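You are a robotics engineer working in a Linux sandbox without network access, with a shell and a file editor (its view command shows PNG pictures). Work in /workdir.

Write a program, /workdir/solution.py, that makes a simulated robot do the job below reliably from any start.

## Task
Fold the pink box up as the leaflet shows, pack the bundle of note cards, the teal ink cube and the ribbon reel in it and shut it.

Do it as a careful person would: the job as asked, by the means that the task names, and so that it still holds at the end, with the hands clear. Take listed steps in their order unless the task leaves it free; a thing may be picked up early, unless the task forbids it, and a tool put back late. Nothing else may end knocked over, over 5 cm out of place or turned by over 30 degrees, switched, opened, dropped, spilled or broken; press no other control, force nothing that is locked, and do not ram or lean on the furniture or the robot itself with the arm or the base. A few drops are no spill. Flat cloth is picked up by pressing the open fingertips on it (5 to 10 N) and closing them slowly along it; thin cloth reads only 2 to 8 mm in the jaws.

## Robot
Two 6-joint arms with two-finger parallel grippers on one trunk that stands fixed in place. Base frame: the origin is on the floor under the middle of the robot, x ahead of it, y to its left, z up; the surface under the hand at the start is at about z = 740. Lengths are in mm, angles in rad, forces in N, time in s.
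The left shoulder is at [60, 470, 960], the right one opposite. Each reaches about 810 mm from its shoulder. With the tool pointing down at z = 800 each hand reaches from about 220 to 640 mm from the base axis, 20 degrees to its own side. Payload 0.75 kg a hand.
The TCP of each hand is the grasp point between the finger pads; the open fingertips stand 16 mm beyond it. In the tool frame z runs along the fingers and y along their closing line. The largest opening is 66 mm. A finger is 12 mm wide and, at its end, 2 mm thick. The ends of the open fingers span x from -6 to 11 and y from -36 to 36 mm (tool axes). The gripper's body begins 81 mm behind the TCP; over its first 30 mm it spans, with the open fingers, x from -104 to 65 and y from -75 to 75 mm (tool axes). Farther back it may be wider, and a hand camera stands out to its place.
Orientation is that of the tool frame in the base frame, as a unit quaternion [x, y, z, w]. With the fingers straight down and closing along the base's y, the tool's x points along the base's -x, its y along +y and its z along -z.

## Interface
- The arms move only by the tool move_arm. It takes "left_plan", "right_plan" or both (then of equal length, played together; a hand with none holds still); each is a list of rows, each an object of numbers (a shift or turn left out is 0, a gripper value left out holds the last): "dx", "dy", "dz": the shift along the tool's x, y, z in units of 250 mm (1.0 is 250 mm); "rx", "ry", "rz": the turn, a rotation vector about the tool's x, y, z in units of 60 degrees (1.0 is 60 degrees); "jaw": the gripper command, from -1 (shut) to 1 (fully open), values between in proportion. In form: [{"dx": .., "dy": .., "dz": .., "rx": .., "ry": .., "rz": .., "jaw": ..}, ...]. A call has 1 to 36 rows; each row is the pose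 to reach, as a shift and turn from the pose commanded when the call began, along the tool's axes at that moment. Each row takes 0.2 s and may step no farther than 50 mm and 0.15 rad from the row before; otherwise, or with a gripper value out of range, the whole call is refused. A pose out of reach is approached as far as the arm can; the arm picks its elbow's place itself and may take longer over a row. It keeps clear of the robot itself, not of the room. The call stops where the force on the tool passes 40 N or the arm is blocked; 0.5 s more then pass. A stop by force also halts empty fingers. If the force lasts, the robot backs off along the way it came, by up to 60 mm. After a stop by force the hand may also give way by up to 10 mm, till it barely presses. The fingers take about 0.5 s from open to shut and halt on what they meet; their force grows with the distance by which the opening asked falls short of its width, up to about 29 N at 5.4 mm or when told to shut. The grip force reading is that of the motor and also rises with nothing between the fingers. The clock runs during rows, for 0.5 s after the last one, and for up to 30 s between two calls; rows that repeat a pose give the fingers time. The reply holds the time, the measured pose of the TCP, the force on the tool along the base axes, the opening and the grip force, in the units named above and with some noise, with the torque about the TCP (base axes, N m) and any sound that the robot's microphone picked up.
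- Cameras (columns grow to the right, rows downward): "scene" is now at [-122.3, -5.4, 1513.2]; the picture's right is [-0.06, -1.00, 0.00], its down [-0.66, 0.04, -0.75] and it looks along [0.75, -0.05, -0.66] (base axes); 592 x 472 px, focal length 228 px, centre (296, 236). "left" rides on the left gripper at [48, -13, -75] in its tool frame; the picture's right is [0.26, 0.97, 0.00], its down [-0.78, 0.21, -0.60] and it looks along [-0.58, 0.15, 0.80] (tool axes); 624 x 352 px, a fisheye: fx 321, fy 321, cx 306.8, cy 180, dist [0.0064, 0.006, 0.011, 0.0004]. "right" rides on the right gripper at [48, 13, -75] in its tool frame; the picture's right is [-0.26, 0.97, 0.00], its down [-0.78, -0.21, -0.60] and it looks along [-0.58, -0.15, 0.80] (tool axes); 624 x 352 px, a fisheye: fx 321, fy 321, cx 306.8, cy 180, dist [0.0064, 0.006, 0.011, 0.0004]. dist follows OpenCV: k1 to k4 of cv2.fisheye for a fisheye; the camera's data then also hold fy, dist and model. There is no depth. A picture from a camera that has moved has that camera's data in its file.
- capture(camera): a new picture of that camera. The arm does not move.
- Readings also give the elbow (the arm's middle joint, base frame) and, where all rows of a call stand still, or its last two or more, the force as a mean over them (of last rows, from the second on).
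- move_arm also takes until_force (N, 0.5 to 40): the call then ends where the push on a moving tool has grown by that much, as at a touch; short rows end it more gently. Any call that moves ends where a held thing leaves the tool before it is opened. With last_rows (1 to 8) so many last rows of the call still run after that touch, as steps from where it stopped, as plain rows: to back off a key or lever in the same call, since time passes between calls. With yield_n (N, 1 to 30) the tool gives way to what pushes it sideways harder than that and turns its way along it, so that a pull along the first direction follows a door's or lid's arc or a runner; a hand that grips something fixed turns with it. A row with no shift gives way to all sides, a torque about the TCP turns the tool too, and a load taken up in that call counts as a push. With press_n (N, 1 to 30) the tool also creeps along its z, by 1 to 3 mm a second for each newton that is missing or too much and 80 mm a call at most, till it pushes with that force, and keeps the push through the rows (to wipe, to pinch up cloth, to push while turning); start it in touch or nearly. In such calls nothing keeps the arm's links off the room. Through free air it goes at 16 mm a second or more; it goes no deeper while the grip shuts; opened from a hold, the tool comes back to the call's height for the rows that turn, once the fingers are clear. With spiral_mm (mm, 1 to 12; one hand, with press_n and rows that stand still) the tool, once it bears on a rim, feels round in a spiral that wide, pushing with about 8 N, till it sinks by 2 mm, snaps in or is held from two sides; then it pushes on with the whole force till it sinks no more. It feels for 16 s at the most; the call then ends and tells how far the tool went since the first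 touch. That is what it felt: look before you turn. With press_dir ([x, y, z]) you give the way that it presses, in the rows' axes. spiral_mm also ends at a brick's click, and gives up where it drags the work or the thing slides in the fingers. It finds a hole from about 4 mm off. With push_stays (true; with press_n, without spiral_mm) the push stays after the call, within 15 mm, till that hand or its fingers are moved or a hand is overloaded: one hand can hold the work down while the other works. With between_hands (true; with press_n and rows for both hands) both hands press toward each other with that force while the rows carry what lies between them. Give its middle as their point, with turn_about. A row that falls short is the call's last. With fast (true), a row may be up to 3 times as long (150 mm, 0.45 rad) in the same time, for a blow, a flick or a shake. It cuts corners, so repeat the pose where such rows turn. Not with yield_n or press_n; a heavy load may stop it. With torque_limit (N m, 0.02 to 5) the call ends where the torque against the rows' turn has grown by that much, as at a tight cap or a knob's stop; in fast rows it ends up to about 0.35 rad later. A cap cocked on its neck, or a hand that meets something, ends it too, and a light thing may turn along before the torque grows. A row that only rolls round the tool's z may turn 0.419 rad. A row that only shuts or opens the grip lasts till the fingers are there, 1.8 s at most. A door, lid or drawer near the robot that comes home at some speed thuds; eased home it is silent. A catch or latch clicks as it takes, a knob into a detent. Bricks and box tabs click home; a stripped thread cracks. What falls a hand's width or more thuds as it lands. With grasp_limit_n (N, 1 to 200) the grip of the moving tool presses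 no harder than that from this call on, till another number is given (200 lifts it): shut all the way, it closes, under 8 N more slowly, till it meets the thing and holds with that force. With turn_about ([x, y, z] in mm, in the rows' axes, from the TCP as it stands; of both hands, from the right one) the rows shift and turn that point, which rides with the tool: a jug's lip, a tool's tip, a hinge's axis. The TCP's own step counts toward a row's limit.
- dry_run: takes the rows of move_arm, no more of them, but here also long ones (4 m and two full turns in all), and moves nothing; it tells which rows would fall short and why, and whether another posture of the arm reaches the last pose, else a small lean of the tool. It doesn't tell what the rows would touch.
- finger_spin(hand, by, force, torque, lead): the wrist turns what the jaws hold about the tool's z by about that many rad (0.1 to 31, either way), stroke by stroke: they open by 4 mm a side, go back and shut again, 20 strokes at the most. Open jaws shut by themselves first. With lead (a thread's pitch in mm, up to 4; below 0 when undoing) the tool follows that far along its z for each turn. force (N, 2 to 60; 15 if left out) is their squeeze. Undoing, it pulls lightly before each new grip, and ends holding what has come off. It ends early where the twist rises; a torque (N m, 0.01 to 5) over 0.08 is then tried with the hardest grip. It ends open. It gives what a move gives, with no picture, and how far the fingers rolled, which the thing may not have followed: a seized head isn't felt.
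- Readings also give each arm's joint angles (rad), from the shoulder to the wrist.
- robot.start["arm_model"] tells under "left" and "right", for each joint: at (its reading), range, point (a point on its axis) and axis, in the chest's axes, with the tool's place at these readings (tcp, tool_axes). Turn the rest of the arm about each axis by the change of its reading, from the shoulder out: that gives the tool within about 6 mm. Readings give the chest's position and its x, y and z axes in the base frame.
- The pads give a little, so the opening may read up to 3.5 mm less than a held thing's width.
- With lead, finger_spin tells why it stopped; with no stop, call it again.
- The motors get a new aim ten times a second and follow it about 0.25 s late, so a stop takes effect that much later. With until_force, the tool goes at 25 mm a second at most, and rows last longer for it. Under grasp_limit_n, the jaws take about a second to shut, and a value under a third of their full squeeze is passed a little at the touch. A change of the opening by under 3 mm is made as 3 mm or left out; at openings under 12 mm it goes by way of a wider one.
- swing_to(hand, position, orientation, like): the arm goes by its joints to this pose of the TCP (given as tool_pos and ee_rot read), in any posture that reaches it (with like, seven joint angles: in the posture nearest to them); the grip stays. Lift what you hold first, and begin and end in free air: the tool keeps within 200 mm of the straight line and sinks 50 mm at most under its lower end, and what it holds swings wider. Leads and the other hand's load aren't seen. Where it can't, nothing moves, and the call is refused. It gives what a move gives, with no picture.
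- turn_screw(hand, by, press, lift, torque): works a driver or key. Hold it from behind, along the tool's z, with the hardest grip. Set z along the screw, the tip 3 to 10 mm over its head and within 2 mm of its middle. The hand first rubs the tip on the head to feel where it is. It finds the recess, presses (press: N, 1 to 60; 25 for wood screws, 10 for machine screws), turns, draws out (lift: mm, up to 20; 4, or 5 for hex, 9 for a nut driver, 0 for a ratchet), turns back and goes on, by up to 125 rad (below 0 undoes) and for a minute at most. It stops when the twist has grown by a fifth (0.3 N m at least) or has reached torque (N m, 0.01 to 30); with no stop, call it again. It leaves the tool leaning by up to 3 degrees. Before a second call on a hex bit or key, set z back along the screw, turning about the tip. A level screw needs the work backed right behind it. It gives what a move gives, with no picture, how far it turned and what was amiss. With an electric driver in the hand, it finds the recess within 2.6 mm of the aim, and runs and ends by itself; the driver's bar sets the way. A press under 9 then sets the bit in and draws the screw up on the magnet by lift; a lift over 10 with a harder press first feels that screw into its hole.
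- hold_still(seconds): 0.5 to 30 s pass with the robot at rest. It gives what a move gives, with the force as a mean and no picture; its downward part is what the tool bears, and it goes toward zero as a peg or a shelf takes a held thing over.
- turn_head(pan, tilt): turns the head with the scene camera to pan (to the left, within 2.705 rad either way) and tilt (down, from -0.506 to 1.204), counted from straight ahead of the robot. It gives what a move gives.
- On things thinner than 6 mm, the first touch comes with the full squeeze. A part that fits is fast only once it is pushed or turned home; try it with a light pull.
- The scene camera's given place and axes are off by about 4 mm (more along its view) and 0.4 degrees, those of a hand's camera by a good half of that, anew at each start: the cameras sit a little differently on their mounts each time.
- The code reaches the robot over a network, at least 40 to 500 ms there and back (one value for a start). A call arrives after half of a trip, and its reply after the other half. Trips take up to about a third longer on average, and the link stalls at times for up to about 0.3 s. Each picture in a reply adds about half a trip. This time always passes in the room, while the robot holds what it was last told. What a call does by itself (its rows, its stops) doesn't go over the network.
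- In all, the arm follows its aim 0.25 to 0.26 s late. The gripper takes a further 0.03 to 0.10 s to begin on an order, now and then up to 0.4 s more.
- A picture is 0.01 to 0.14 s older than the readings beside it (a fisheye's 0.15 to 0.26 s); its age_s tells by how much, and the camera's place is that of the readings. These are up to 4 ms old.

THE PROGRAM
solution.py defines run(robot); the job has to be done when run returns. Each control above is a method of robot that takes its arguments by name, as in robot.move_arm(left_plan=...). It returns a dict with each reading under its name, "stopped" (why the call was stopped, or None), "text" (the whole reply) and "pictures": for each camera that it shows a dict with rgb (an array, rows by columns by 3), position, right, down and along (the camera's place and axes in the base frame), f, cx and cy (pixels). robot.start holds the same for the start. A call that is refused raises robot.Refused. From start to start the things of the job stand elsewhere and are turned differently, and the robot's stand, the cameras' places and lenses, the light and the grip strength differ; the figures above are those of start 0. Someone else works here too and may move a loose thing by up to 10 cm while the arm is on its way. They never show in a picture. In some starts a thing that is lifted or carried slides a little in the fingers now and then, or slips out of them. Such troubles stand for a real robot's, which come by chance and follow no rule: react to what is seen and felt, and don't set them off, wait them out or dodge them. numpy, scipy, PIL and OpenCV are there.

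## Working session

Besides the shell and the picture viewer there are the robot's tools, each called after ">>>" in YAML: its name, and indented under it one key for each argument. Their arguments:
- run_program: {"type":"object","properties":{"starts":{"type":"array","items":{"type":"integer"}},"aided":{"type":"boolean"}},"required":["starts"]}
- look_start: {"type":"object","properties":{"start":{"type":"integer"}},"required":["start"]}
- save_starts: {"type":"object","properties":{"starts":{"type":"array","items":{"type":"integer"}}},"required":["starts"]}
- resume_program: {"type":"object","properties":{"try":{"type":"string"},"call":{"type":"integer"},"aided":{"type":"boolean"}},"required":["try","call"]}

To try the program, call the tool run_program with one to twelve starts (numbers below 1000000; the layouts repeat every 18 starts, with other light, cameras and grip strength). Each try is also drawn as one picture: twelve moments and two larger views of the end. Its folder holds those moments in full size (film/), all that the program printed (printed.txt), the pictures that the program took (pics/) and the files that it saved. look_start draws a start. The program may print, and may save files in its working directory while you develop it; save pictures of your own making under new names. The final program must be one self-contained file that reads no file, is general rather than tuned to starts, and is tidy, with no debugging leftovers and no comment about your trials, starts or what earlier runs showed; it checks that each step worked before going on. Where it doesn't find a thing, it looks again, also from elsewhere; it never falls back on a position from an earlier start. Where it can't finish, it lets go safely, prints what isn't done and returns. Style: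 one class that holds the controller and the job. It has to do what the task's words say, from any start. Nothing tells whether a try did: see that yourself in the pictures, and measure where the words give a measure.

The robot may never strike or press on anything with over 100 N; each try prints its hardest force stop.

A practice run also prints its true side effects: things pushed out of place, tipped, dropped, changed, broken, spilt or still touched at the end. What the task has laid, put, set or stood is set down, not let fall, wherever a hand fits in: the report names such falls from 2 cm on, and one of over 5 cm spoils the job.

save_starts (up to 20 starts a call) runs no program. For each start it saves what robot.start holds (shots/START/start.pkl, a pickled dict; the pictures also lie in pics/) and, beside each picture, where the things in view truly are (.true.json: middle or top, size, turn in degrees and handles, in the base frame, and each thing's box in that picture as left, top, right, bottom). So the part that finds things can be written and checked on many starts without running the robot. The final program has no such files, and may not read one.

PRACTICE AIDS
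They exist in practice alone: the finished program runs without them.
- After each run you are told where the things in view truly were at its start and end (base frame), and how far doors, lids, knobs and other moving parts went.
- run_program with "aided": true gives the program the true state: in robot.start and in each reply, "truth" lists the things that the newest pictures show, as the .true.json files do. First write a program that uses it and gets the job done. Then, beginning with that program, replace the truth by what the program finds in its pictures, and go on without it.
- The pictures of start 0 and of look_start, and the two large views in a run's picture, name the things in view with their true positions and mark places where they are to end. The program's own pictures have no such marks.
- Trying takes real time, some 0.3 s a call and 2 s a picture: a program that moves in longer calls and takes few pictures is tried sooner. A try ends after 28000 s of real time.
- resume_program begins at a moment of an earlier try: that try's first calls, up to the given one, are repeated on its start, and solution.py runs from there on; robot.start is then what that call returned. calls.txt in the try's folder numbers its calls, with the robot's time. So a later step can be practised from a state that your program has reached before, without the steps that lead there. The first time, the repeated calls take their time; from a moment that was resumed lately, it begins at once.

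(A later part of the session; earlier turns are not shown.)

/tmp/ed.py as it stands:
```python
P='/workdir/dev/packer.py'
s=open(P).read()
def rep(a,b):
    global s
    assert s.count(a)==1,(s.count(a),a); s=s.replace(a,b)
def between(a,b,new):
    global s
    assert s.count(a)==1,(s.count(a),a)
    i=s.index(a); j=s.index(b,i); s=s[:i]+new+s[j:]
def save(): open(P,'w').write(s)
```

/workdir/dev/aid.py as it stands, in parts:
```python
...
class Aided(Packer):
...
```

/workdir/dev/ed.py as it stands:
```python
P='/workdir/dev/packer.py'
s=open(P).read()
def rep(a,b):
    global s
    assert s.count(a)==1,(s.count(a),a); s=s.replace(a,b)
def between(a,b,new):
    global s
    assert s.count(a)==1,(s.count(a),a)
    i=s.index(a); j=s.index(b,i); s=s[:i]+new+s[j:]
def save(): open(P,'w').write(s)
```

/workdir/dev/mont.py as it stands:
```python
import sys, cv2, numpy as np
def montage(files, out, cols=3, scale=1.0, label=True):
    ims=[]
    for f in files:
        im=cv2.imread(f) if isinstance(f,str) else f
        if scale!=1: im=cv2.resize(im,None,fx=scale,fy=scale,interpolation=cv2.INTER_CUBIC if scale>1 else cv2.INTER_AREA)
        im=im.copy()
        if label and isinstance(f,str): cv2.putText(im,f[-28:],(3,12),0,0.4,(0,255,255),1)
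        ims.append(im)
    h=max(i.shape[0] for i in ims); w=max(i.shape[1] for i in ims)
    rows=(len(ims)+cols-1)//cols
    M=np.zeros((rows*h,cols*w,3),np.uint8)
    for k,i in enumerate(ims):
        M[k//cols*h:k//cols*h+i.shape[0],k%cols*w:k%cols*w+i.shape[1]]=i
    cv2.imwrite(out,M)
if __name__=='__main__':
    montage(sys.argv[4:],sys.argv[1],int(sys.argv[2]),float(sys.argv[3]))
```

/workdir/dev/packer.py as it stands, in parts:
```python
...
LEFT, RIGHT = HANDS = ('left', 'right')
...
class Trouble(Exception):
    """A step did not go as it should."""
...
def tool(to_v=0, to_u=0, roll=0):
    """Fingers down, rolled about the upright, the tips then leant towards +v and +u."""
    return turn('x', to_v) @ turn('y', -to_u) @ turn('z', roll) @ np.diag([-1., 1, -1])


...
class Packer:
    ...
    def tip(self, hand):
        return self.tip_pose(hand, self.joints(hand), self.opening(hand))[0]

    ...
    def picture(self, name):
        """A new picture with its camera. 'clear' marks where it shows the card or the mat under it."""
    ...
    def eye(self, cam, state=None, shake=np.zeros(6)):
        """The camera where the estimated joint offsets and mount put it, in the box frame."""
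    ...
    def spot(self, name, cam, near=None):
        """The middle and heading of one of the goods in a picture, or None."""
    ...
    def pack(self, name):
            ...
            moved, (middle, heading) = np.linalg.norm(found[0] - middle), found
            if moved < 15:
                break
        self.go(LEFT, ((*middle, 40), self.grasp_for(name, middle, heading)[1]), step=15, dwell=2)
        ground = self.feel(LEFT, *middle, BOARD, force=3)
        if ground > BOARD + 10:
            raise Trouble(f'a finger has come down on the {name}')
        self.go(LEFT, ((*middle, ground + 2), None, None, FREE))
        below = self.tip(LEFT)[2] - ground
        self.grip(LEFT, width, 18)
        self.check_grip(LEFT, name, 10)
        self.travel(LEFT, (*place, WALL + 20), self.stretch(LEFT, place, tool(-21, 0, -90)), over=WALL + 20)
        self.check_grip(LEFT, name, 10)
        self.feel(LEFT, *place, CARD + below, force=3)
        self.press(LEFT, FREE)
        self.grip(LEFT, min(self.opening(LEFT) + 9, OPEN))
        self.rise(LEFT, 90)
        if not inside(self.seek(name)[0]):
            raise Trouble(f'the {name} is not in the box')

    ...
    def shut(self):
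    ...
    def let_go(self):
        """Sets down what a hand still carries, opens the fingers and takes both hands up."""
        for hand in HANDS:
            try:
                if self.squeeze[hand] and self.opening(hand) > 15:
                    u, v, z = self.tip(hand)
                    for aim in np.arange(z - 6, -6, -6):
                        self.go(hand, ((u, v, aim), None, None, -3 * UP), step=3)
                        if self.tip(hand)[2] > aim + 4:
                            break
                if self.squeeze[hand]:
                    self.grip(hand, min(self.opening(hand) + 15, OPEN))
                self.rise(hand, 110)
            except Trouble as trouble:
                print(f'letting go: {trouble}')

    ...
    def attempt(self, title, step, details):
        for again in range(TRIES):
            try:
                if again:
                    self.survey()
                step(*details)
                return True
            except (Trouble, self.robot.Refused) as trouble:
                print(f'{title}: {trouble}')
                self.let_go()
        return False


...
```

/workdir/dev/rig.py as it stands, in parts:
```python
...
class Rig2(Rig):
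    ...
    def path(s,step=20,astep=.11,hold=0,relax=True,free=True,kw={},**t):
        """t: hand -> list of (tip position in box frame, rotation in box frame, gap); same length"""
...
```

View /tmp/s114.png

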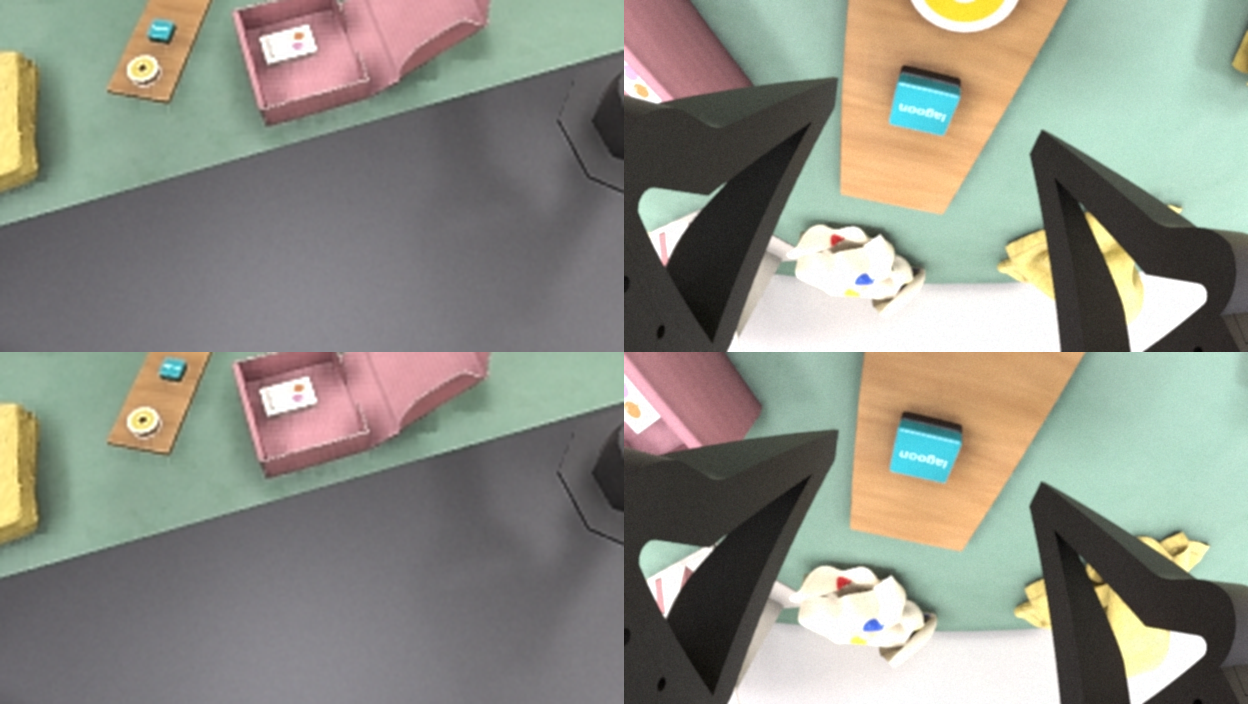

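View /tmp/ends.png

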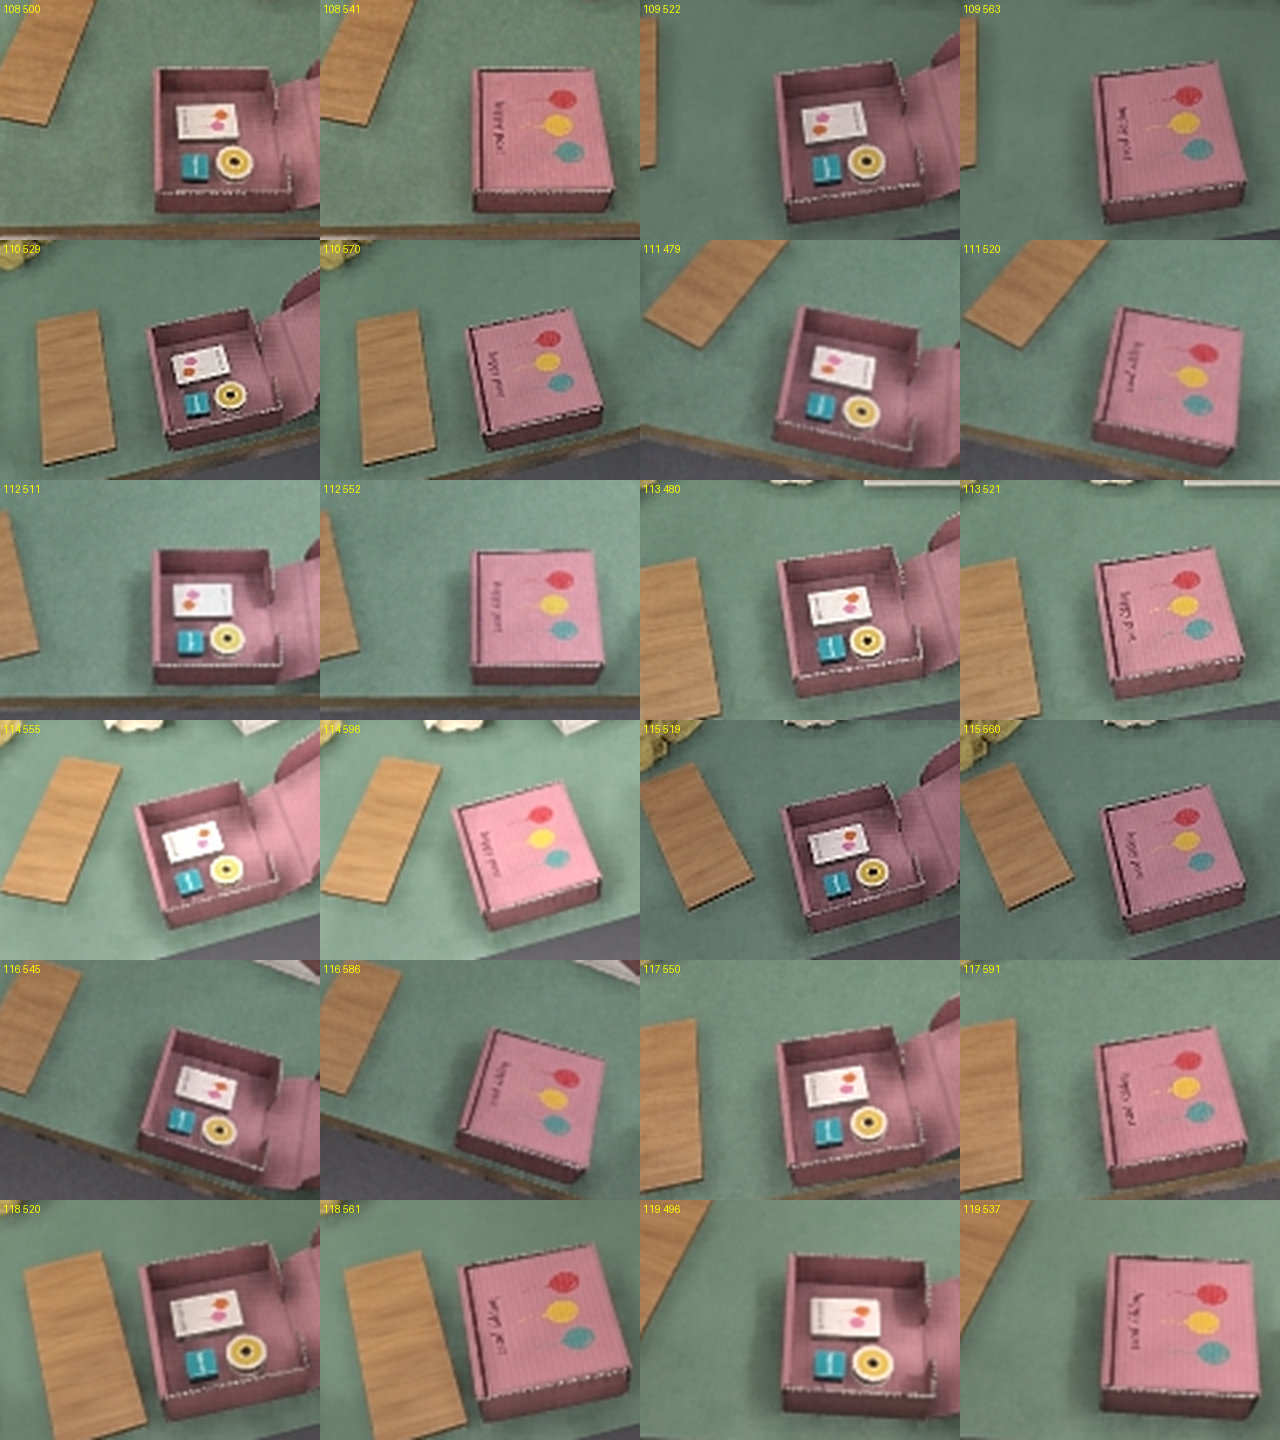

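```bash
cd /workdir; ls dev dev/old pics | head -120 | tr '\n' ' '; find . /tmp -iname '*leaf*' | head; sed -n 566p solution.py
```

```text
dev: __pycache__ aid.py body.py bundle.py core.py ed.py ends.py fake.py fk.py flat.py ident.py ident0.py ident2.py jerr.py job.py lay.py lib.py mont.py old packer.py play.py rect.py refit.py rig.py seek.py steps.py sum.sh t1.py t_cal.py t_fing.py top.py v  dev/old: aid.py core.py fk.py packer_079.py steps.py  pics:             plumb = dict(position=eye['position'], axes=tool(0, 0, -90), f=z / step, cx=half + v / step, cy=half + u / step)find: ‘/tmp/bash_tool_eb3f4559-52ef-4685-b4e1-d487e3503093’: Permission denied
```

```bash
cd /workdir; ls dev/v | head -80 | tr '\n' ' '; cat dev/rect.py | head -40
```

```text
a.png all.png b.png m.png from lib import *
def rect(cam,c,th,z=743,s=2.5,U=(-170,170),V=(-350,220)):
    v=V[1]-(np.arange(int((V[1]-V[0])*s))+.5)/s; u=U[1]-(np.arange(int((U[1]-U[0])*s))+.5)/s
    VV,UU=np.meshgrid(v,u)
    X=Rz(th).apply(np.stack([UU,VV,0*UU],-1).reshape(-1,3))+[c[0],c[1],z]
    p=project(cam,X).reshape(*UU.shape,2).astype(np.float32)
    return cv2.remap(cam['rgb'][...,::-1].copy(),p[...,0],p[...,1],cv2.INTER_CUBIC)
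def grid(im,s=2.5,U=(-170,170),V=(-350,220),d=50):
    for u in range(-500,500,d):
        y=int((U[1]-u)*s); cv2.line(im,(0,y),(im.shape[1],y),(255,255,255),1); cv2.putText(im,str(u),(2,y-2),0,.4,(0,0,0))
    for v in range(-500,500,d):
        x=int((V[1]-v)*s); cv2.line(im,(x,0),(x,im.shape[0]),(255,255,255),1); cv2.putText(im,str(v),(x+2,10),0,.4,(0,0,0))
    return im
```

```bash
cd /workdir; ls runs | head -6; for d in $(ls runs | head -3); do ls runs/$d runs/$d/pics | tr '\n' ' ' | cut -c1-600; echo; done
```

```text
002_start4
003_start0
004_start0
005_start4
006_start4
007_start12
runs/002_start4: pics  runs/002_start4/pics: 000_left.json 000_left.png 000_right.json 000_right.png 000_scene.json 000_scene.png 

runs/003_start0: calls.txt film film.png pics printed.txt solution.py  runs/003_start0/pics: 000_left.json 000_left.png 000_right.json 000_right.png 000_scene.json 000_scene.png 002_right.json 002_right.png 004_right.json 004_right.png 007_right.json 007_right.png 009_right.json 009_right.png 011_right.json 011_right.png 014_right.json 014_right.png 016_right.json 016_right.png 017_scene.json 017_scene.png 

runs/004_start0: calls.txt film film.png pics printed.txt solution.py  runs/004_start0/pics: 000_left.json 000_left.png 000_right.json 000_right.png 000_scene.json 000_scene.png 002_right.json 002_right.png 005_right.json 005_right.png 007_right.json 007_right.png 009_right.json 009_right.png 012_right.json 012_right.png 014_right.json 014_right.png 016_right.json 016_right.png 019_right.json 019_right.png 
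```

```bash
cd /workdir; python3 dev/mont.py /tmp/leaf.png 3 0.6 runs/003_start0/pics/0*_right.png runs/004_start0/pics/0{02,05,07,09}_right.png
```

```text
(no output)
```

View /tmp/leaf.png

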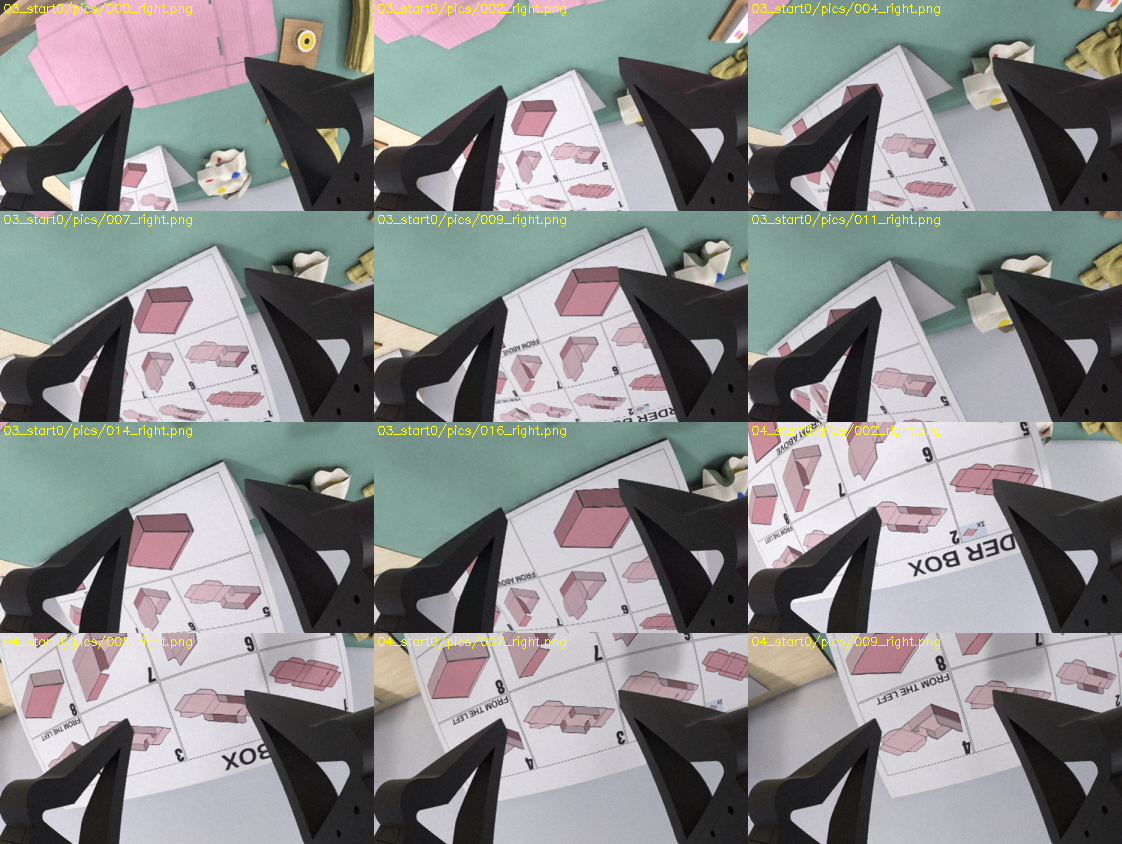

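```bash
cd /workdir; cat > dev/strokes.py <<'E'
import sys,glob
for d in sorted(sum((glob.glob(f'/workdir/runs/{r}_start*') for r in sys.argv[1:]),[])):
    rows=[l.split() for l in open(d+'/calls.txt') if l[0].isdigit()]; s=''
    for a,b in zip(rows,rows[1:]):
        if b[3]=='hold_still':
            t=float(b[1])-float(a[1]); s+='.' if t<4.6 else 'W'
    print(d[-14:],s,open(d+'/printed.txt').read().replace('The box is folded, packed and shut.','OK').replace('\n',' | ')[:300])
E
python3 dev/strokes.py 084 083; for s in 25 28; do awk '/=== STEP 8/,/=== STEP 9/' runs/083_start$s/log.txt | grep -E 'stroke:818|TROUBLE|LOOK|LAND' | cut -c1-120 | tail -22; done
```

```text
ns/083_start19 ..W..WWWWW.....WWWWWW OK | 
ns/083_start22 ..W..WWWWW...WWWWWW OK | 
ns/083_start25 ..W..WWWWW...........WWWWWW fold up a side: a pose was out of reach | lift the front wall: the panel does not come up | OK | 
ns/083_start26 ..W..WWWWW...WWWWWW OK | 
ns/083_start27 ..W..WWWWW...WWWWWW OK | 
ns/083_start28 ..WW..WWWWW........WWWWWW lift the front wall: the panel does not come up | OK | 
ns/083_start29 ..W..WWWWW...WWWWWW OK | 
ns/083_start32 ..W..WWWWW......WWWWWW OK | 
ns/083_start34 ..W..WWWWW...WWWWWW OK | 
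s/084_start108 ..W..WWWWW...WWWWWW OK | 
s/084_start109 ..W..WWWWW......WWWWWW OK | 
s/084_start110 ..W..WWWWW....WWWWWW pack the ribbon reel: the ribbon reel is not in the left hand | OK | 
s/084_start111 ..W..WWWWW...WWWWWW OK | 
s/084_start112 ..W..WWWWW....WWWWWW OK | 
s/084_start113 ..W..WWWWW..WWWWWW OK | 
s/084_start114 ..W..WWWWW.....WWWWWW pack the teal ink cube: the teal ink cube is not in the left hand | OK | 
s/084_start115 ..W..WWWWW.....WWWWWW OK | 
s/084_start116 ..W..WWWWW......WWWWWW OK | 
s/084_start117 ..W..WWWWW....WWWWWW OK | 
s/084_start118 ..W..WWWWW...WWWWWW OK | 
s/084_start119 ..W..WWWWW....WWWWWW OK | 
380 LAND -0.0
384 front>lift:831 LOOK  s244/248 l57/57 err [3.9 5.9 0.2] 
387 LAND -0.1
391 front>lift>stroke:818 | l -10 191 4 e 0 -2 1 F 9 -2 -5 g66.0 | 405 -197 -4 
392 front>lift>stroke:818 | l -10 191 5 e 0 -2 -0 F -3 12 -6 g66.0 | 405 -197 -4 
393 front>lift>stroke:818 | l -9 175 51 e 1 -4 6 F -3 11 -6 g66.0 | 405 -197 -4 fw=13 wt=15 iw=14
398 front>lift:831 LOOK  s246/249 l55/55 err [4.  5.9 1.1] 
401 LAND -0.1
405 front>lift>stroke:818 | l -9 192 3 e 1 -1 -1 F 12 -6 -7 g66.0 | 405 -196 -4 
406 front>lift>stroke:818 | l -10 192 3 e 0 -1 -2 F -0 9 -9 g66.0 | 405 -196 -4 
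407 front>lift>stroke:818 | l -14 169 53 e -4 -11 8 F -1 1 -6 g65.6 | 405 -197 -4 
412 front>lift:831 LOOK  s245/249 l61/61 err [4.3 5.5 1. ] 
415 LAND -0.1
419 front>lift>stroke:818 | l -10 192 3 e -0 -1 0 F 11 -5 -6 g66.0 | 405 -196 -4 
420 front>lift>stroke:818 | l -10 191 4 e -0 -1 -1 F 0 8 -7 g66.0 | 405 -196 -4 
421 front>lift>stroke:818 | l -8 173 51 e 2 -6 6 F -1 7 -8 g66.0 | 406 -197 -4 fw=20 wt=13 iw=8
426 front>lift:831 LOOK  s244/248 l53/53 err [3.3 6.  0.7] 
429 LAND 0.1
433 front>lift>stroke:818 | l -10 181 6 e -0 -4 2 F 8 -7 -9 g65.6 | 406 -197 -4 fw=8
434 front>lift>stroke:818 | l -10 181 9 e 0 -4 3 F 4 -4 -9 g65.8 | 406 -197 -4 
435 front>lift>stroke:818 | l -8 89 96 e 2 -1 2 F -16 26 0 g65.8 | 406 -197 -4 fw=78 wt=11 iw=7 ls=84 lfe=88
440 front>lift:831 LOOK  s242/248 l64/70 err [3.8 7.  0.8] 
349 front>lift>stroke:818 | l -9 192 4 e 1 -1 0 F 7 -4 -9 g66.0 | 411 -196 0 wt=2
350 front>lift>stroke:818 | l -9 192 6 e 1 -1 0 F 1 7 -9 g66.0 | 411 -196 0 
351 front>lift>stroke:818 | l -12 170 55 e -2 -10 10 F 0 1 -7 g66.0 | 412 -196 0 fw=0
356 front>lift:831 LOOK  s244/246 l59/59 err [0.3 0.4 0.2] 
359 LAND 0.6
363 front>lift>stroke:818 | l -9 192 2 e 1 -1 -2 F 9 -4 -7 g66.0 | 412 -196 0 
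364 front>lift>stroke:818 | l -9 192 5 e 1 -0 -1 F 2 5 -9 g66.0 | 412 -196 0 wt=4
365 front>lift>stroke:818 | l -12 167 57 e -2 -13 12 F -2 3 -7 g66.0 | 412 -196 0 iw=-2
370 front>lift:831 LOOK  s242/246 l60/60 err [-0.  -0.1  0. ] 
373 LAND 0.4
377 front>lift>stroke:818 | l -10 192 4 e 0 -1 0 F 12 -10 -7 g66.0 | 412 -196 0 
378 front>lift>stroke:818 | l -10 192 6 e 0 -0 -0 F 5 1 -8 g66.0 | 412 -196 0 wt=5 iw=0
379 front>lift>stroke:818 | l -10 173 52 e -0 -7 7 F 0 3 -7 g66.0 | 412 -196 0 fw=20 wt=14 iw=8
382 TROUBLE the panel does not come up
389 front>hold:795 LOOK  s253/255 err [-1.2  0.7 -0.1] wt=-0/4
391 LAND 0.1
395 front>lift:831 LOOK  s243/246 l54/55 err [-0.7  0.2 -0. ] 
398 LAND 0.6
402 front>lift>stroke:818 | l -13 183 7 e -3 -2 3 F 2 -2 -8 g66.0 | 411 -197 0 
403 front>lift>stroke:818 | l -13 183 9 e -3 -2 3 F 1 -0 -9 g66.0 | 411 -197 0 fw=8
404 front>lift>stroke:818 | l -9 87 95 e 1 -2 1 F -14 25 0 g66.0 | 411 -197 0 fw=78 lfe=88 wt=13 iw=7 rfe=88
409 front>lift:831 LOOK  s237/243 l76/76 err [0.3 2.2 0.1] 
```

```bash
cd /workdir; cp dev/packer.py dev/old/packer_084.py; cp solution.py dev/old/solution_084.py; cat > /tmp/e.py <<'E'
from ed import *
rep("""            plumb = dict(position=eye['position'], axes=tool(0, 0, -90), f=z / step, cx=half + v / step, cy=half + u / step)
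""","""            plumb = dict(position=eye['position'], axes=tool(0, 0, -90), f=z / step,
                         cx=half + v / step, cy=half + u / step)
""")
rep("""        below = self.tip(LEFT)[2] - ground
""","""        below = self.tip(LEFT)[2] - ground
        found = self.spot(name, self.picture(LEFT), middle)
        if found and np.linalg.norm(found[0] - middle) > 1500:
            raise Trouble(f'the {name} has moved')
""")
rep("""            except Trouble as trouble:
                print(f'letting go""","""            except (Trouble, self.robot.Refused) as trouble:
                print(f'letting go""")
save()
E
cd dev; PYTHONPATH=. python3 /tmp/e.py; cd ..; cat > solution.py <<'E'
import sys; sys.path.insert(0,'/workdir/dev')
from aid import *
def run(robot):
    Aided(robot).run()
E
python3 - <<'E'
import re
s=open('/workdir/dev/packer.py').read()
for n in set(re.findall(r'def (\w+)',s)+re.findall(r'^([A-Z_]+) =',s,re.M)):
    if len(re.findall(r'\b'+n+r'\b',s))<2: print('unused',n)
E
cat dev/sum.sh
```

```text
unused __init__
#!/bin/bash
# summary of a run: troubles, robot remarks, failed fits, last state
for d in /workdir/runs/$1_start*; do echo "## $(basename $d)"; grep -E "TROUBLE|!!| s!|False" $d/log.txt | grep -v "heard: click" | cut -c1-170 | head -${2:-12}; grep -- "--- END" $d/log.txt | tail -1 | cut -c1-170; done
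```

>>> run_program:
  starts: [114,120,121,122,123,124,125,126,127,128,129,130]
  aided: true

```text
start 114: the program ran to its end; ended at 1343 s after 529 calls; force stops 0; side effects: none; picture: runs/085_start114/film.png
truly, at the start (base frame, mm): pink box middle [357.0, -197.0, 741.0], turned -149.0 degrees; bundle of note cards middle [551.0, 75.0, 757.0], turned -119.0 degrees; pink box inside top [357.0, -199.0, 743.0], turned -149.0 degrees; teal ink cube middle [471.0, 120.0, 757.0], turned -119.0 degrees; ribbon reel middle [404.0, 157.0, 757.0], turned -119.0 degrees; pink box back wall middle [413.0, -290.0, 741.0], turned to -0.0 degrees (shut 90.0, open 0.0); pink box right side middle [255.0, -258.0, 741.0], turned to -0.0 degrees (shut 90.0, open 0.0); pink box front wall middle [301.0, -105.0, 741.0], turned to -0.0 degrees (shut 90.0, open 0.0); pink box right back ear middle [311.0, -350.0, 741.0], turned to 0.0 degrees (shut 90.0, open 0.0); pink box left side middle [458.0, -136.0, 741.0], turned to 0.0 degrees (shut 90.0, open 0.0); pink box wall top middle [285.0, -79.0, 741.0], turned to -0.0 degrees (shut 90.0, open 0.0); pink box left back ear middle [513.0, -228.0, 741.0], turned to 0.0 degrees (shut 90.0, open 0.0); pink box right front ear middle [200.0, -166.0, 741.0], turned to -0.0 degrees (shut 90.0, open 0.0); pink box left front ear middle [402.0, -44.0, 741.0], turned to -0.0 degrees (shut 90.0, open 0.0); pink box inner wall middle [270.0, -54.0, 741.0], turned to -0.0 degrees (shut 90.0, open 0.0); pink box lid middle [466.0, -378.0, 741.0], turned to 0.0 degrees (shut 90.0, open 0.0)
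truly, at the end (base frame, mm): pink box middle [348.0, -83.0, 741.0], turned 179.0 degrees; bundle of note cards middle [381.0, -69.0, 751.0], turned 180.0 degrees; teal ink cube middle [316.0, -50.0, 751.0], turned 179.0 degrees; folded yellow t-shirt middle [381.0, 411.0, 792.0], turned -90.0 degrees; folded yellow t-shirt middle [387.0, 405.0, 771.0], turned -89.0 degrees; folded yellow t-shirt middle [390.0, 410.0, 750.0], turned -91.0 degrees; teal letter peg middle [407.0, -767.0, 762.0], turned -90.0 degrees; purple letter peg middle [473.0, -767.0, 762.0], turned -90.0 degrees; brown letter peg middle [407.0, -807.0, 762.0], turned -90.0 degrees; pink box leaflet middle [723.0, -384.0, 873.0], turned -76.0 degrees; yellow letter peg middle [473.0, -807.0, 762.0], turned -90.0 degrees; order board middle [483.0, 113.0, 744.0], turned -119.0 degrees; red letter peg middle [407.0, -847.0, 762.0], turned -90.0 degrees; pink box lid middle [348.0, -90.0, 793.0], turned to 93.4 degrees (shut 90.0, open 0.0); grey letter peg middle [473.0, -847.0, 762.0], turned -90.0 degrees; letter rack middle [440.0, -847.0, 749.0], turned -90.0 degrees
truly, parts that move: pink box back wall turns from 90 (shut) to 0 (open) degrees: -0 at the start, -0.9 to 90.5 on the way, 87.7 at the end; pink box right side turns from 90 (shut) to 0 (open) degrees: -0 at the start, -0 to 146.9 on the way, 89.5 at the end; pink box front wall turns from 90 (shut) to 0 (open) degrees: -0 at the start, -2.4 to 90.9 on the way, 89.6 at the end; pink box right back ear turns from 90 (shut) to 0 (open) degrees: 0 at the start, -27.9 to 146.4 on the way, 89.7 at the end; pink box left side turns from 90 (shut) to 0 (open) degrees: 0 at the start, 0 to 143.7 on the way, 89.5 at the end; pink box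 wall top turns from 90 (shut) to 0 (open) degrees: -0 at the start, -0.1 to 97.2 on the way, 79.9 at the end; pink box left back ear turns from 90 (shut) to 0 (open) degrees: 0 at the start, -20.5 to 148.1 on the way, 89.7 at the end; pink box right front ear turns from 90 (shut) to 0 (open) degrees: -0 at the start, -27.9 to 147.4 on the way, 89.6 at the end
The box is folded, packed and shut.

start 120: the program ran to its end; ended at 1530 s after 546 calls; force stops 0; side effects: none; picture: runs/085_start120/film.png
truly, at the start (base frame, mm): pink box middle [354.0, 5.0, 741.0], turned -156.0 degrees; bundle of note cards middle [515.0, 237.0, 757.0], turned -111.0 degrees; pink box inside top [355.0, 3.0, 743.0], turned -156.0 degrees; teal ink cube middle [429.0, 269.0, 757.0], turned -111.0 degrees; ribbon reel middle [358.0, 296.0, 757.0], turned -111.0 degrees; order board middle [442.0, 264.0, 744.0], turned -111.0 degrees; folded yellow t-shirt middle [381.0, 511.0, 792.0], turned -90.0 degrees; folded yellow t-shirt middle [387.0, 505.0, 771.0], turned -89.0 degrees; pink box right side middle [246.0, -42.0, 741.0], turned to -0.0 degrees (shut 90.0, open 0.0); pink box right front ear middle [203.0, 56.0, 741.0], turned to -0.0 degrees (shut 90.0, open 0.0); pink box front wall middle [311.0, 104.0, 741.0], turned to -0.0 degrees (shut 90.0, open 0.0); folded yellow t-shirt middle [390.0, 509.0, 750.0], turned -91.0 degrees; pink box right back ear middle [289.0, -141.0, 741.0], turned to 0.0 degrees (shut 90.0, open 0.0); pink box back wall middle [398.0, -94.0, 741.0], turned to -0.0 degrees (shut 90.0, open 0.0); pink box wall top middle [299.0, 131.0, 741.0], turned to -0.0 degrees (shut 90.0, open 0.0); pink box inner wall middle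 [287.0, 158.0, 741.0], turned to -0.0 degrees (shut 90.0, open 0.0)
truly, at the end (base frame, mm): pink box middle [347.0, -82.0, 741.0], turned -180.0 degrees; bundle of note cards middle [378.0, -74.0, 751.0], turned -178.0 degrees; teal ink cube middle [311.0, -54.0, 751.0], turned -180.0 degrees; folded yellow t-shirt middle [381.0, 511.0, 792.0], turned -90.0 degrees; folded yellow t-shirt middle [387.0, 505.0, 771.0], turned -89.0 degrees; folded yellow t-shirt middle [390.0, 509.0, 750.0], turned -91.0 degrees; teal letter peg middle [407.0, -667.0, 762.0], turned -90.0 degrees; order board middle [442.0, 264.0, 744.0], turned -111.0 degrees; purple letter peg middle [473.0, -667.0, 762.0], turned -90.0 degrees; brown letter peg middle [407.0, -707.0, 762.0], turned -90.0 degrees; yellow letter peg middle [473.0, -707.0, 762.0], turned -90.0 degrees; red letter peg middle [407.0, -747.0, 762.0], turned -90.0 degrees; grey letter peg middle [473.0, -747.0, 762.0], turned -90.0 degrees; letter rack middle [440.0, -747.0, 749.0], turned -90.0 degrees; pink box back wall middle [347.0, -165.0, 768.0], turned to 87.7 degrees (shut 90.0, open 0.0); pink letter peg middle [407.0, -788.0, 762.0], turned -90.0 degrees
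truly, parts that move: pink box right side turns from 90 (shut) to 0 (open) degrees: -0 at the start, -0 to 145.6 on the way, 89.6 at the end; pink box right front ear turns from 90 (shut) to 0 (open) degrees: -0 at the start, -26 to 145.2 on the way, 89.6 at the end; pink box front wall turns from 90 (shut) to 0 (open) degrees: -0 at the start, -2.8 to 90.9 on the way, 89.6 at the end; pink box right back ear turns from 90 (shut) to 0 (open) degrees: 0 at the start, -25.9 to 147.3 on the way, 89.8 at the end; pink box back wall turns from 90 (shut) to 0 (open) degrees: -0 at the start, -1.1 to 90.5 on the way, 87.7 at the end; pink box wall top turns from 90 (shut) to 0 (open) degrees: -0 at the start, -0.3 to 97.2 on the way, 79.8 at the end; pink box inner wall turns from 90 (shut) to 0 (open) degrees: -0 at the start, -1.5 to 109.9 on the way, 99.4 at the end; pink box lid flap turns from 90 (shut) to 0 (open) degrees: 0 at the start, -21.5 to 106.5 on the way, 85.6 at the end
The box is folded, packed and shut.

start 121: the program ran to its end; ended at 1265 s after 559 calls; force stops 0; side effects: none; picture: runs/085_start121/film.png
truly, at the start (base frame, mm): pink box middle [381.0, -105.0, 741.0], turned 169.0 degrees; bundle of note cards middle [337.0, 164.0, 757.0], turned 108.0 degrees; pink box inside top [381.0, -107.0, 743.0], turned 169.0 degrees; teal ink cube middle [425.0, 192.0, 757.0], turned 108.0 degrees; ribbon reel middle [498.0, 214.0, 757.0], turned 108.0 degrees; pink box right side middle [266.0, -83.0, 741.0], turned to 0.0 degrees (shut 90.0, open 0.0); pink box back wall middle [361.0, -212.0, 741.0], turned to -0.0 degrees (shut 90.0, open 0.0); pink box front wall middle [402.0, 1.0, 741.0], turned to -0.0 degrees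 (shut 90.0, open 0.0); pink box right back ear middle [245.0, -188.0, 741.0], turned to 0.0 degrees (shut 90.0, open 0.0); pink box right front ear middle [286.0, 23.0, 741.0], turned to -0.0 degrees (shut 90.0, open 0.0); pink box wall top middle [408.0, 30.0, 741.0], turned to -0.0 degrees (shut 90.0, open 0.0); pink box left side middle [497.0, -128.0, 741.0], turned to 0.0 degrees (shut 90.0, open 0.0); order board middle [412.0, 187.0, 744.0], turned 108.0 degrees; pink box inner wall middle [414.0, 59.0, 741.0], turned to -0.0 degrees (shut 90.0, open 0.0); pink box left back ear middle [476.0, -234.0, 741.0], turned to 0.0 degrees (shut 90.0, open 0.0); pink box left front ear middle [518.0, -23.0, 741.0], turned to -0.0 degrees (shut 90.0, open 0.0)
truly, at the end (base frame, mm): pink box middle [353.0, -77.0, 741.0], turned -179.0 degrees; bundle of note cards middle [381.0, -63.0, 751.0], turned -1.0 degrees; teal ink cube middle [315.0, -44.0, 751.0], turned 2.0 degrees; folded yellow t-shirt middle [381.0, 411.0, 792.0], turned -90.0 degrees; folded yellow t-shirt middle [387.0, 405.0, 771.0], turned -89.0 degrees; folded yellow t-shirt middle [390.0, 410.0, 750.0], turned -91.0 degrees; order board middle [412.0, 187.0, 744.0], turned 108.0 degrees; pink box leaflet middle [685.0, -376.0, 873.0], turned -109.0 degrees; teal letter peg middle [407.0, -767.0, 762.0], turned -90.0 degrees; purple letter peg middle [473.0, -767.0, 762.0], turned -90.0 degrees; pink box back wall middle [353.0, -159.0, 768.0], turned to 87.7 degrees (shut 90.0, open 0.0); brown letter peg middle [407.0, -807.0, 762.0], turned -90.0 degrees; yellow letter peg middle [473.0, -807.0, 762.0], turned -90.0 degrees; pink box lid middle [353.0, -84.0, 793.0], turned to 93.2 degrees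 (shut 90.0, open 0.0); red letter peg middle [407.0, -847.0, 762.0], turned -90.0 degrees; pink box wall top middle [352.0, 2.0, 795.0], turned to 79.9 degrees (shut 90.0, open 0.0)
truly, parts that move: pink box right side turns from 90 (shut) to 0 (open) degrees: 0 at the start, 0 to 146.6 on the way, 89.4 at the end; pink box back wall turns from 90 (shut) to 0 (open) degrees: -0 at the start, -1 to 90.5 on the way, 87.7 at the end; pink box front wall turns from 90 (shut) to 0 (open) degrees: -0 at the start, -2.7 to 90.8 on the way, 89.6 at the end; pink box right back ear turns from 90 (shut) to 0 (open) degrees: 0 at the start, -27.9 to 146.7 on the way, 89.5 at the end; pink box right front ear turns from 90 (shut) to 0 (open) degrees: -0 at the start, -27.9 to 146.1 on the way, 89.6 at the end; pink box wall top turns from 90 (shut) to 0 (open) degrees: -0 at the start, -0.6 to 97.1 on the way, 79.9 at the end; pink box left side turns from 90 (shut) to 0 (open) degrees: 0 at the start, 0 to 142.4 on the way, 89.4 at the end; pink box inner wall turns from 90 (shut) to 0 (open) degrees: -0 at the start, -1.4 to 108.8 on the way, 99.2 at the end
pack the teal ink cube: the teal ink cube is not in the left hand
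The box is folded, packed and shut.

start 122: the program ran to its end; ended at 1325 s after 526 calls; force stops 0; side effects: none; picture: runs/085_start122/film.png
truly, at the start (base frame, mm): pink box middle [453.0, -196.0, 741.0], turned -169.0 degrees; bundle of note cards middle [479.0, 143.0, 757.0], turned -88.0 degrees; pink box inside top [453.0, -198.0, 743.0], turned -169.0 degrees; teal ink cube middle [387.0, 140.0, 757.0], turned -88.0 degrees; ribbon reel middle [311.0, 137.0, 757.0], turned -88.0 degrees; order board middle [401.0, 140.0, 744.0], turned -88.0 degrees; pink box right side middle [337.0, -220.0, 741.0], turned to 0.0 degrees (shut 90.0, open 0.0); pink box inner wall middle [420.0, -32.0, 741.0], turned to -0.0 degrees (shut 90.0, open 0.0); pink box right front ear middle [316.0, -114.0, 741.0], turned to -0.0 degrees (shut 90.0, open 0.0); pink box right back ear middle [358.0, -325.0, 741.0], turned to 0.0 degrees (shut 90.0, open 0.0); pink box wall top middle [425.0, -61.0, 741.0], turned to -0.0 degrees (shut 90.0, open 0.0); folded yellow t-shirt middle [381.0, 361.0, 792.0], turned -90.0 degrees; pink box front wall middle [431.0, -90.0, 741.0], turned to -0.0 degrees (shut 90.0, open 0.0); pink box back wall middle [474.0, -303.0, 741.0], turned to -0.0 degrees (shut 90.0, open 0.0); folded yellow t-shirt middle [387.0, 355.0, 771.0], turned -89.0 degrees; folded yellow t-shirt middle [390.0, 359.0, 750.0], turned -91.0 degrees
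truly, at the end (base frame, mm): pink box middle [351.0, -83.0, 741.0], turned -178.0 degrees; bundle of note cards middle [382.0, -68.0, 751.0], turned -177.0 degrees; teal ink cube middle [315.0, -55.0, 751.0], turned -175.0 degrees; folded yellow t-shirt middle [381.0, 361.0, 792.0], turned -90.0 degrees; folded yellow t-shirt middle [387.0, 355.0, 771.0], turned -89.0 degrees; folded yellow t-shirt middle [390.0, 359.0, 750.0], turned -91.0 degrees; order board middle [401.0, 140.0, 744.0], turned -88.0 degrees; pink box leaflet middle [741.0, -436.0, 873.0], turned -93.0 degrees; teal letter peg middle [407.0, -817.0, 762.0], turned -90.0 degrees; purple letter peg middle [473.0, -817.0, 762.0], turned -90.0 degrees; pink box lid middle [351.0, -90.0, 793.0], turned to 93.4 degrees (shut 90.0, open 0.0); brown letter peg middle [407.0, -857.0, 762.0], turned -90.0 degrees; pink box wall top middle [348.0, -5.0, 795.0], turned to 79.8 degrees (shut 90.0, open 0.0); yellow letter peg middle [473.0, -857.0, 762.0], turned -90.0 degrees
truly, parts that move: pink box right side turns from 90 (shut) to 0 (open) degrees: 0 at the start, 0 to 146.8 on the way, 89.4 at the end; pink box inner wall turns from 90 (shut) to 0 (open) degrees: -0 at the start, -1.5 to 109.1 on the way, 99.3 at the end; pink box right front ear turns from 90 (shut) to 0 (open) degrees: -0 at the start, -27.9 to 147.3 on the way, 89.6 at the end; pink box right back ear turns from 90 (shut) to 0 (open) degrees: 0 at the start, -27.9 to 147 on the way, 89.5 at the end; pink box wall top turns from 90 (shut) to 0 (open) degrees: -0 at the start, -0.3 to 97.2 on the way, 79.8 at the end; pink box front wall turns from 90 (shut) to 0 (open) degrees: -0 at the start, -3 to 90.9 on the way, 89.6 at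 the end; pink box back wall turns from 90 (shut) to 0 (open) degrees: -0 at the start, -0.3 to 90.5 on the way, 87.7 at the end; pink box left side turns from 90 (shut) to 0 (open) degrees: 0 at the start, 0 to 142.8 on the way, 89.5 at the end
The box is folded, packed and shut.

start 123: the program ran to its end; ended at 1247 s after 551 calls; force stops 1, the hardest at 40 N; side effects: none; picture: runs/085_start123/film.png
truly, at the start (base frame, mm): pink box middle [379.0, -216.0, 741.0], turned 151.0 degrees; bundle of note cards middle [515.0, 97.0, 757.0], turned -95.0 degrees; pink box inside top [379.0, -217.0, 743.0], turned 151.0 degrees; teal ink cube middle [424.0, 105.0, 757.0], turned -95.0 degrees; ribbon reel middle [348.0, 111.0, 757.0], turned -95.0 degrees; pink box front wall middle [432.0, -121.0, 741.0], turned to -0.0 degrees (shut 90.0, open 0.0); pink box right side middle [276.0, -159.0, 741.0], turned to 0.0 degrees (shut 90.0, open 0.0); pink box back wall middle [327.0, -311.0, 741.0], turned to -0.0 degrees (shut 90.0, open 0.0); pink box wall top middle [446.0, -95.0, 741.0], turned to -0.0 degrees (shut 90.0, open 0.0); pink box right front ear middle [328.0, -65.0, 741.0], turned to -0.0 degrees (shut 90.0, open 0.0); pink box left side middle [483.0, -273.0, 741.0], turned to -0.0 degrees (shut 90.0, open 0.0); pink box inner wall middle [460.0, -69.0, 741.0], turned to -0.0 degrees (shut 90.0, open 0.0); pink box right back ear middle [224.0, -253.0, 741.0], turned to 0.0 degrees (shut 90.0, open 0.0); pink box left front ear middle [535.0, -179.0, 741.0], turned to -0.0 degrees (shut 90.0, open 0.0); pink box left back ear middle [431.0, -367.0, 741.0], turned to 0.0 degrees (shut 90.0, open 0.0); order board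 middle [438.0, 104.0, 744.0], turned -95.0 degrees
truly, at the end (base frame, mm): pink box middle [340.0, -78.0, 741.0], turned 178.0 degrees; bundle of note cards middle [373.0, -71.0, 751.0], turned 177.0 degrees; teal ink cube middle [307.0, -50.0, 751.0], turned 180.0 degrees; folded yellow t-shirt middle [381.0, 311.0, 792.0], turned -90.0 degrees; folded yellow t-shirt middle [387.0, 305.0, 771.0], turned -89.0 degrees; folded yellow t-shirt middle [390.0, 310.0, 750.0], turned -91.0 degrees; pink box back wall middle [338.0, -161.0, 768.0], turned to 87.7 degrees (shut 90.0, open 0.0); pink box leaflet middle [722.0, -488.0, 873.0], turned -85.0 degrees; order board middle [438.0, 104.0, 744.0], turned -95.0 degrees; pink box wall top middle [343.0, 0.0, 795.0], turned to 79.8 degrees (shut 90.0, open 0.0); pink box lid middle [340.0, -85.0, 792.0], turned to 94.1 degrees (shut 90.0, open 0.0); pink box right front ear middle [280.0, 2.0, 768.0], turned to 89.6 degrees (shut 90.0, open 0.0); pink box front wall middle [343.0, 4.0, 768.0], turned to 89.6 degrees (shut 90.0, open 0.0); teal letter peg middle [407.0, -867.0, 762.0], turned -90.0 degrees; pink box inner wall middle [342.0, -4.0, 770.0], turned to 99.3 degrees (shut 90.0, open 0.0)
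truly, parts that move: pink box front wall turns from 90 (shut) to 0 (open) degrees: -0 at the start, -1.9 to 90.8 on the way, 89.6 at the end; pink box right side turns from 90 (shut) to 0 (open) degrees: 0 at the start, 0 to 146.8 on the way, 89.6 at the end; pink box back wall turns from 90 (shut) to 0 (open) degrees: -0 at the start, -0.3 to 90.5 on the way, 87.7 at the end; pink box wall top turns from 90 (shut) to 0 (open) degrees: -0 at the start, -0.2 to 97.3 on the way, 79.8 at the end; pink box right front ear turns from 90 (shut) to 0 (open) degrees: -0 at the start, -27.9 to 147.1 on the way, 89.6 at the end; pink box left side turns from 90 (shut) to 0 (open) degrees: -0 at the start, -0 to 142.5 on the way, 89.6 at the end; pink box inner wall turns from 90 (shut) to 0 (open) degrees: -0 at the start, -1.4 to 109.9 on the way, 99.3 at the end; pink box right back ear turns from 90 (shut) to 0 (open) degrees: 0 at the start, -27.9 to 146.7 on the way, 89.8 at the end
measure the arms: stopped in row 9 (right hand): the force on the tool passed its limit at 40 N (the readings are from after the stop); the commanded pose is now the measured one
The box is folded, packed and shut.

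start 124: the program ran to its end; ended at 1280 s after 506 calls; force stops 0; side effects: none; picture: runs/085_start124/film.png
truly, at the start (base frame, mm): pink box middle [421.0, -158.0, 741.0], turned 178.0 degrees; bundle of note cards middle [556.0, 126.0, 757.0], turned -91.0 degrees; pink box inside top [421.0, -159.0, 743.0], turned 178.0 degrees; teal ink cube middle [464.0, 127.0, 757.0], turned -91.0 degrees; ribbon reel middle [388.0, 128.0, 757.0], turned -91.0 degrees; folded yellow t-shirt middle [431.0, 361.0, 792.0], turned -90.0 degrees; folded yellow t-shirt middle [437.0, 355.0, 771.0], turned -89.0 degrees; folded yellow t-shirt middle [440.0, 359.0, 750.0], turned -91.0 degrees; pink box right side middle [303.0, -155.0, 741.0], turned to 0.0 degrees (shut 90.0, open 0.0); order board middle [478.0, 127.0, 744.0], turned -91.0 degrees; pink box right front ear middle [306.0, -47.0, 741.0], turned to -0.0 degrees (shut 90.0, open 0.0); pink box right back ear middle [300.0, -262.0, 741.0], turned to 0.0 degrees (shut 90.0, open 0.0); pink box front wall middle [424.0, -50.0, 741.0], turned to -0.0 degrees (shut 90.0, open 0.0); pink box back wall middle [418.0, -266.0, 741.0], turned to -0.0 degrees (shut 90.0, open 0.0); pink box wall top middle [425.0, -20.0, 741.0], turned to -0.0 degrees (shut 90.0, open 0.0); pink box inner wall middle [425.0, 10.0, 741.0], turned to -0.0 degrees (shut 90.0, open 0.0)
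truly, at the end (base frame, mm): pink box middle [351.0, -80.0, 741.0], turned 180.0 degrees; bundle of note cards middle [384.0, -67.0, 751.0], turned -178.0 degrees; teal ink cube middle [317.0, -48.0, 751.0], turned -178.0 degrees; folded yellow t-shirt middle [431.0, 361.0, 792.0], turned -90.0 degrees; folded yellow t-shirt middle [437.0, 355.0, 771.0], turned -89.0 degrees; folded yellow t-shirt middle [440.0, 359.0, 750.0], turned -91.0 degrees; pink box back wall middle [351.0, -162.0, 768.0], turned to 87.7 degrees (shut 90.0, open 0.0); order board middle [478.0, 127.0, 744.0], turned -91.0 degrees; pink box right back ear middle [289.0, -158.0, 768.0], turned to 89.7 degrees (shut 90.0, open 0.0); teal letter peg middle [457.0, -817.0, 762.0], turned -90.0 degrees; purple letter peg middle [523.0, -817.0, 762.0], turned -90.0 degrees; pink box wall top middle [351.0, -1.0, 795.0], turned to 79.8 degrees (shut 90.0, open 0.0); pink box lid middle [351.0, -87.0, 792.0], turned to 94.0 degrees (shut 90.0, open 0.0); pink box front wall middle [351.0, 2.0, 768.0], turned to 89.6 degrees (shut 90.0, open 0.0); brown letter peg middle [457.0, -857.0, 762.0], turned -90.0 degrees; pink box right front ear middle [289.0, -1.0, 768.0], turned to 89.6 degrees (shut 90.0, open 0.0)
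truly, parts that move: pink box right side turns from 90 (shut) to 0 (open) degrees: 0 at the start, 0 to 146.8 on the way, 89.6 at the end; pink box right front ear turns from 90 (shut) to 0 (open) degrees: -0 at the start, -27.9 to 147.2 on the way, 89.6 at the end; pink box right back ear turns from 90 (shut) to 0 (open) degrees: 0 at the start, -27.9 to 146.7 on the way, 89.7 at the end; pink box front wall turns from 90 (shut) to 0 (open) degrees: -0 at the start, -1.9 to 90.7 on the way, 89.6 at the end; pink box back wall turns from 90 (shut) to 0 (open) degrees: -0 at the start, -0.2 to 90.5 on the way, 87.7 at the end; pink box wall top turns from 90 (shut) to 0 (open) degrees: -0 at the start, -0.2 to 97.1 on the way, 79.8 at the end; pink box inner wall turns from 90 (shut) to 0 (open) degrees: -0 at the start, -1.4 to 109.1 on the way, 99.3 at the end; pink box left side turns from 90 (shut) to 0 (open) degrees: 0 at the start, 0 to 143.8 on the way, 89.6 at the end
The box is folded, packed and shut.

start 125: the program ran to its end; ended at 1301 s after 509 calls; force stops 0; side effects: none; picture: runs/085_start125/film.png
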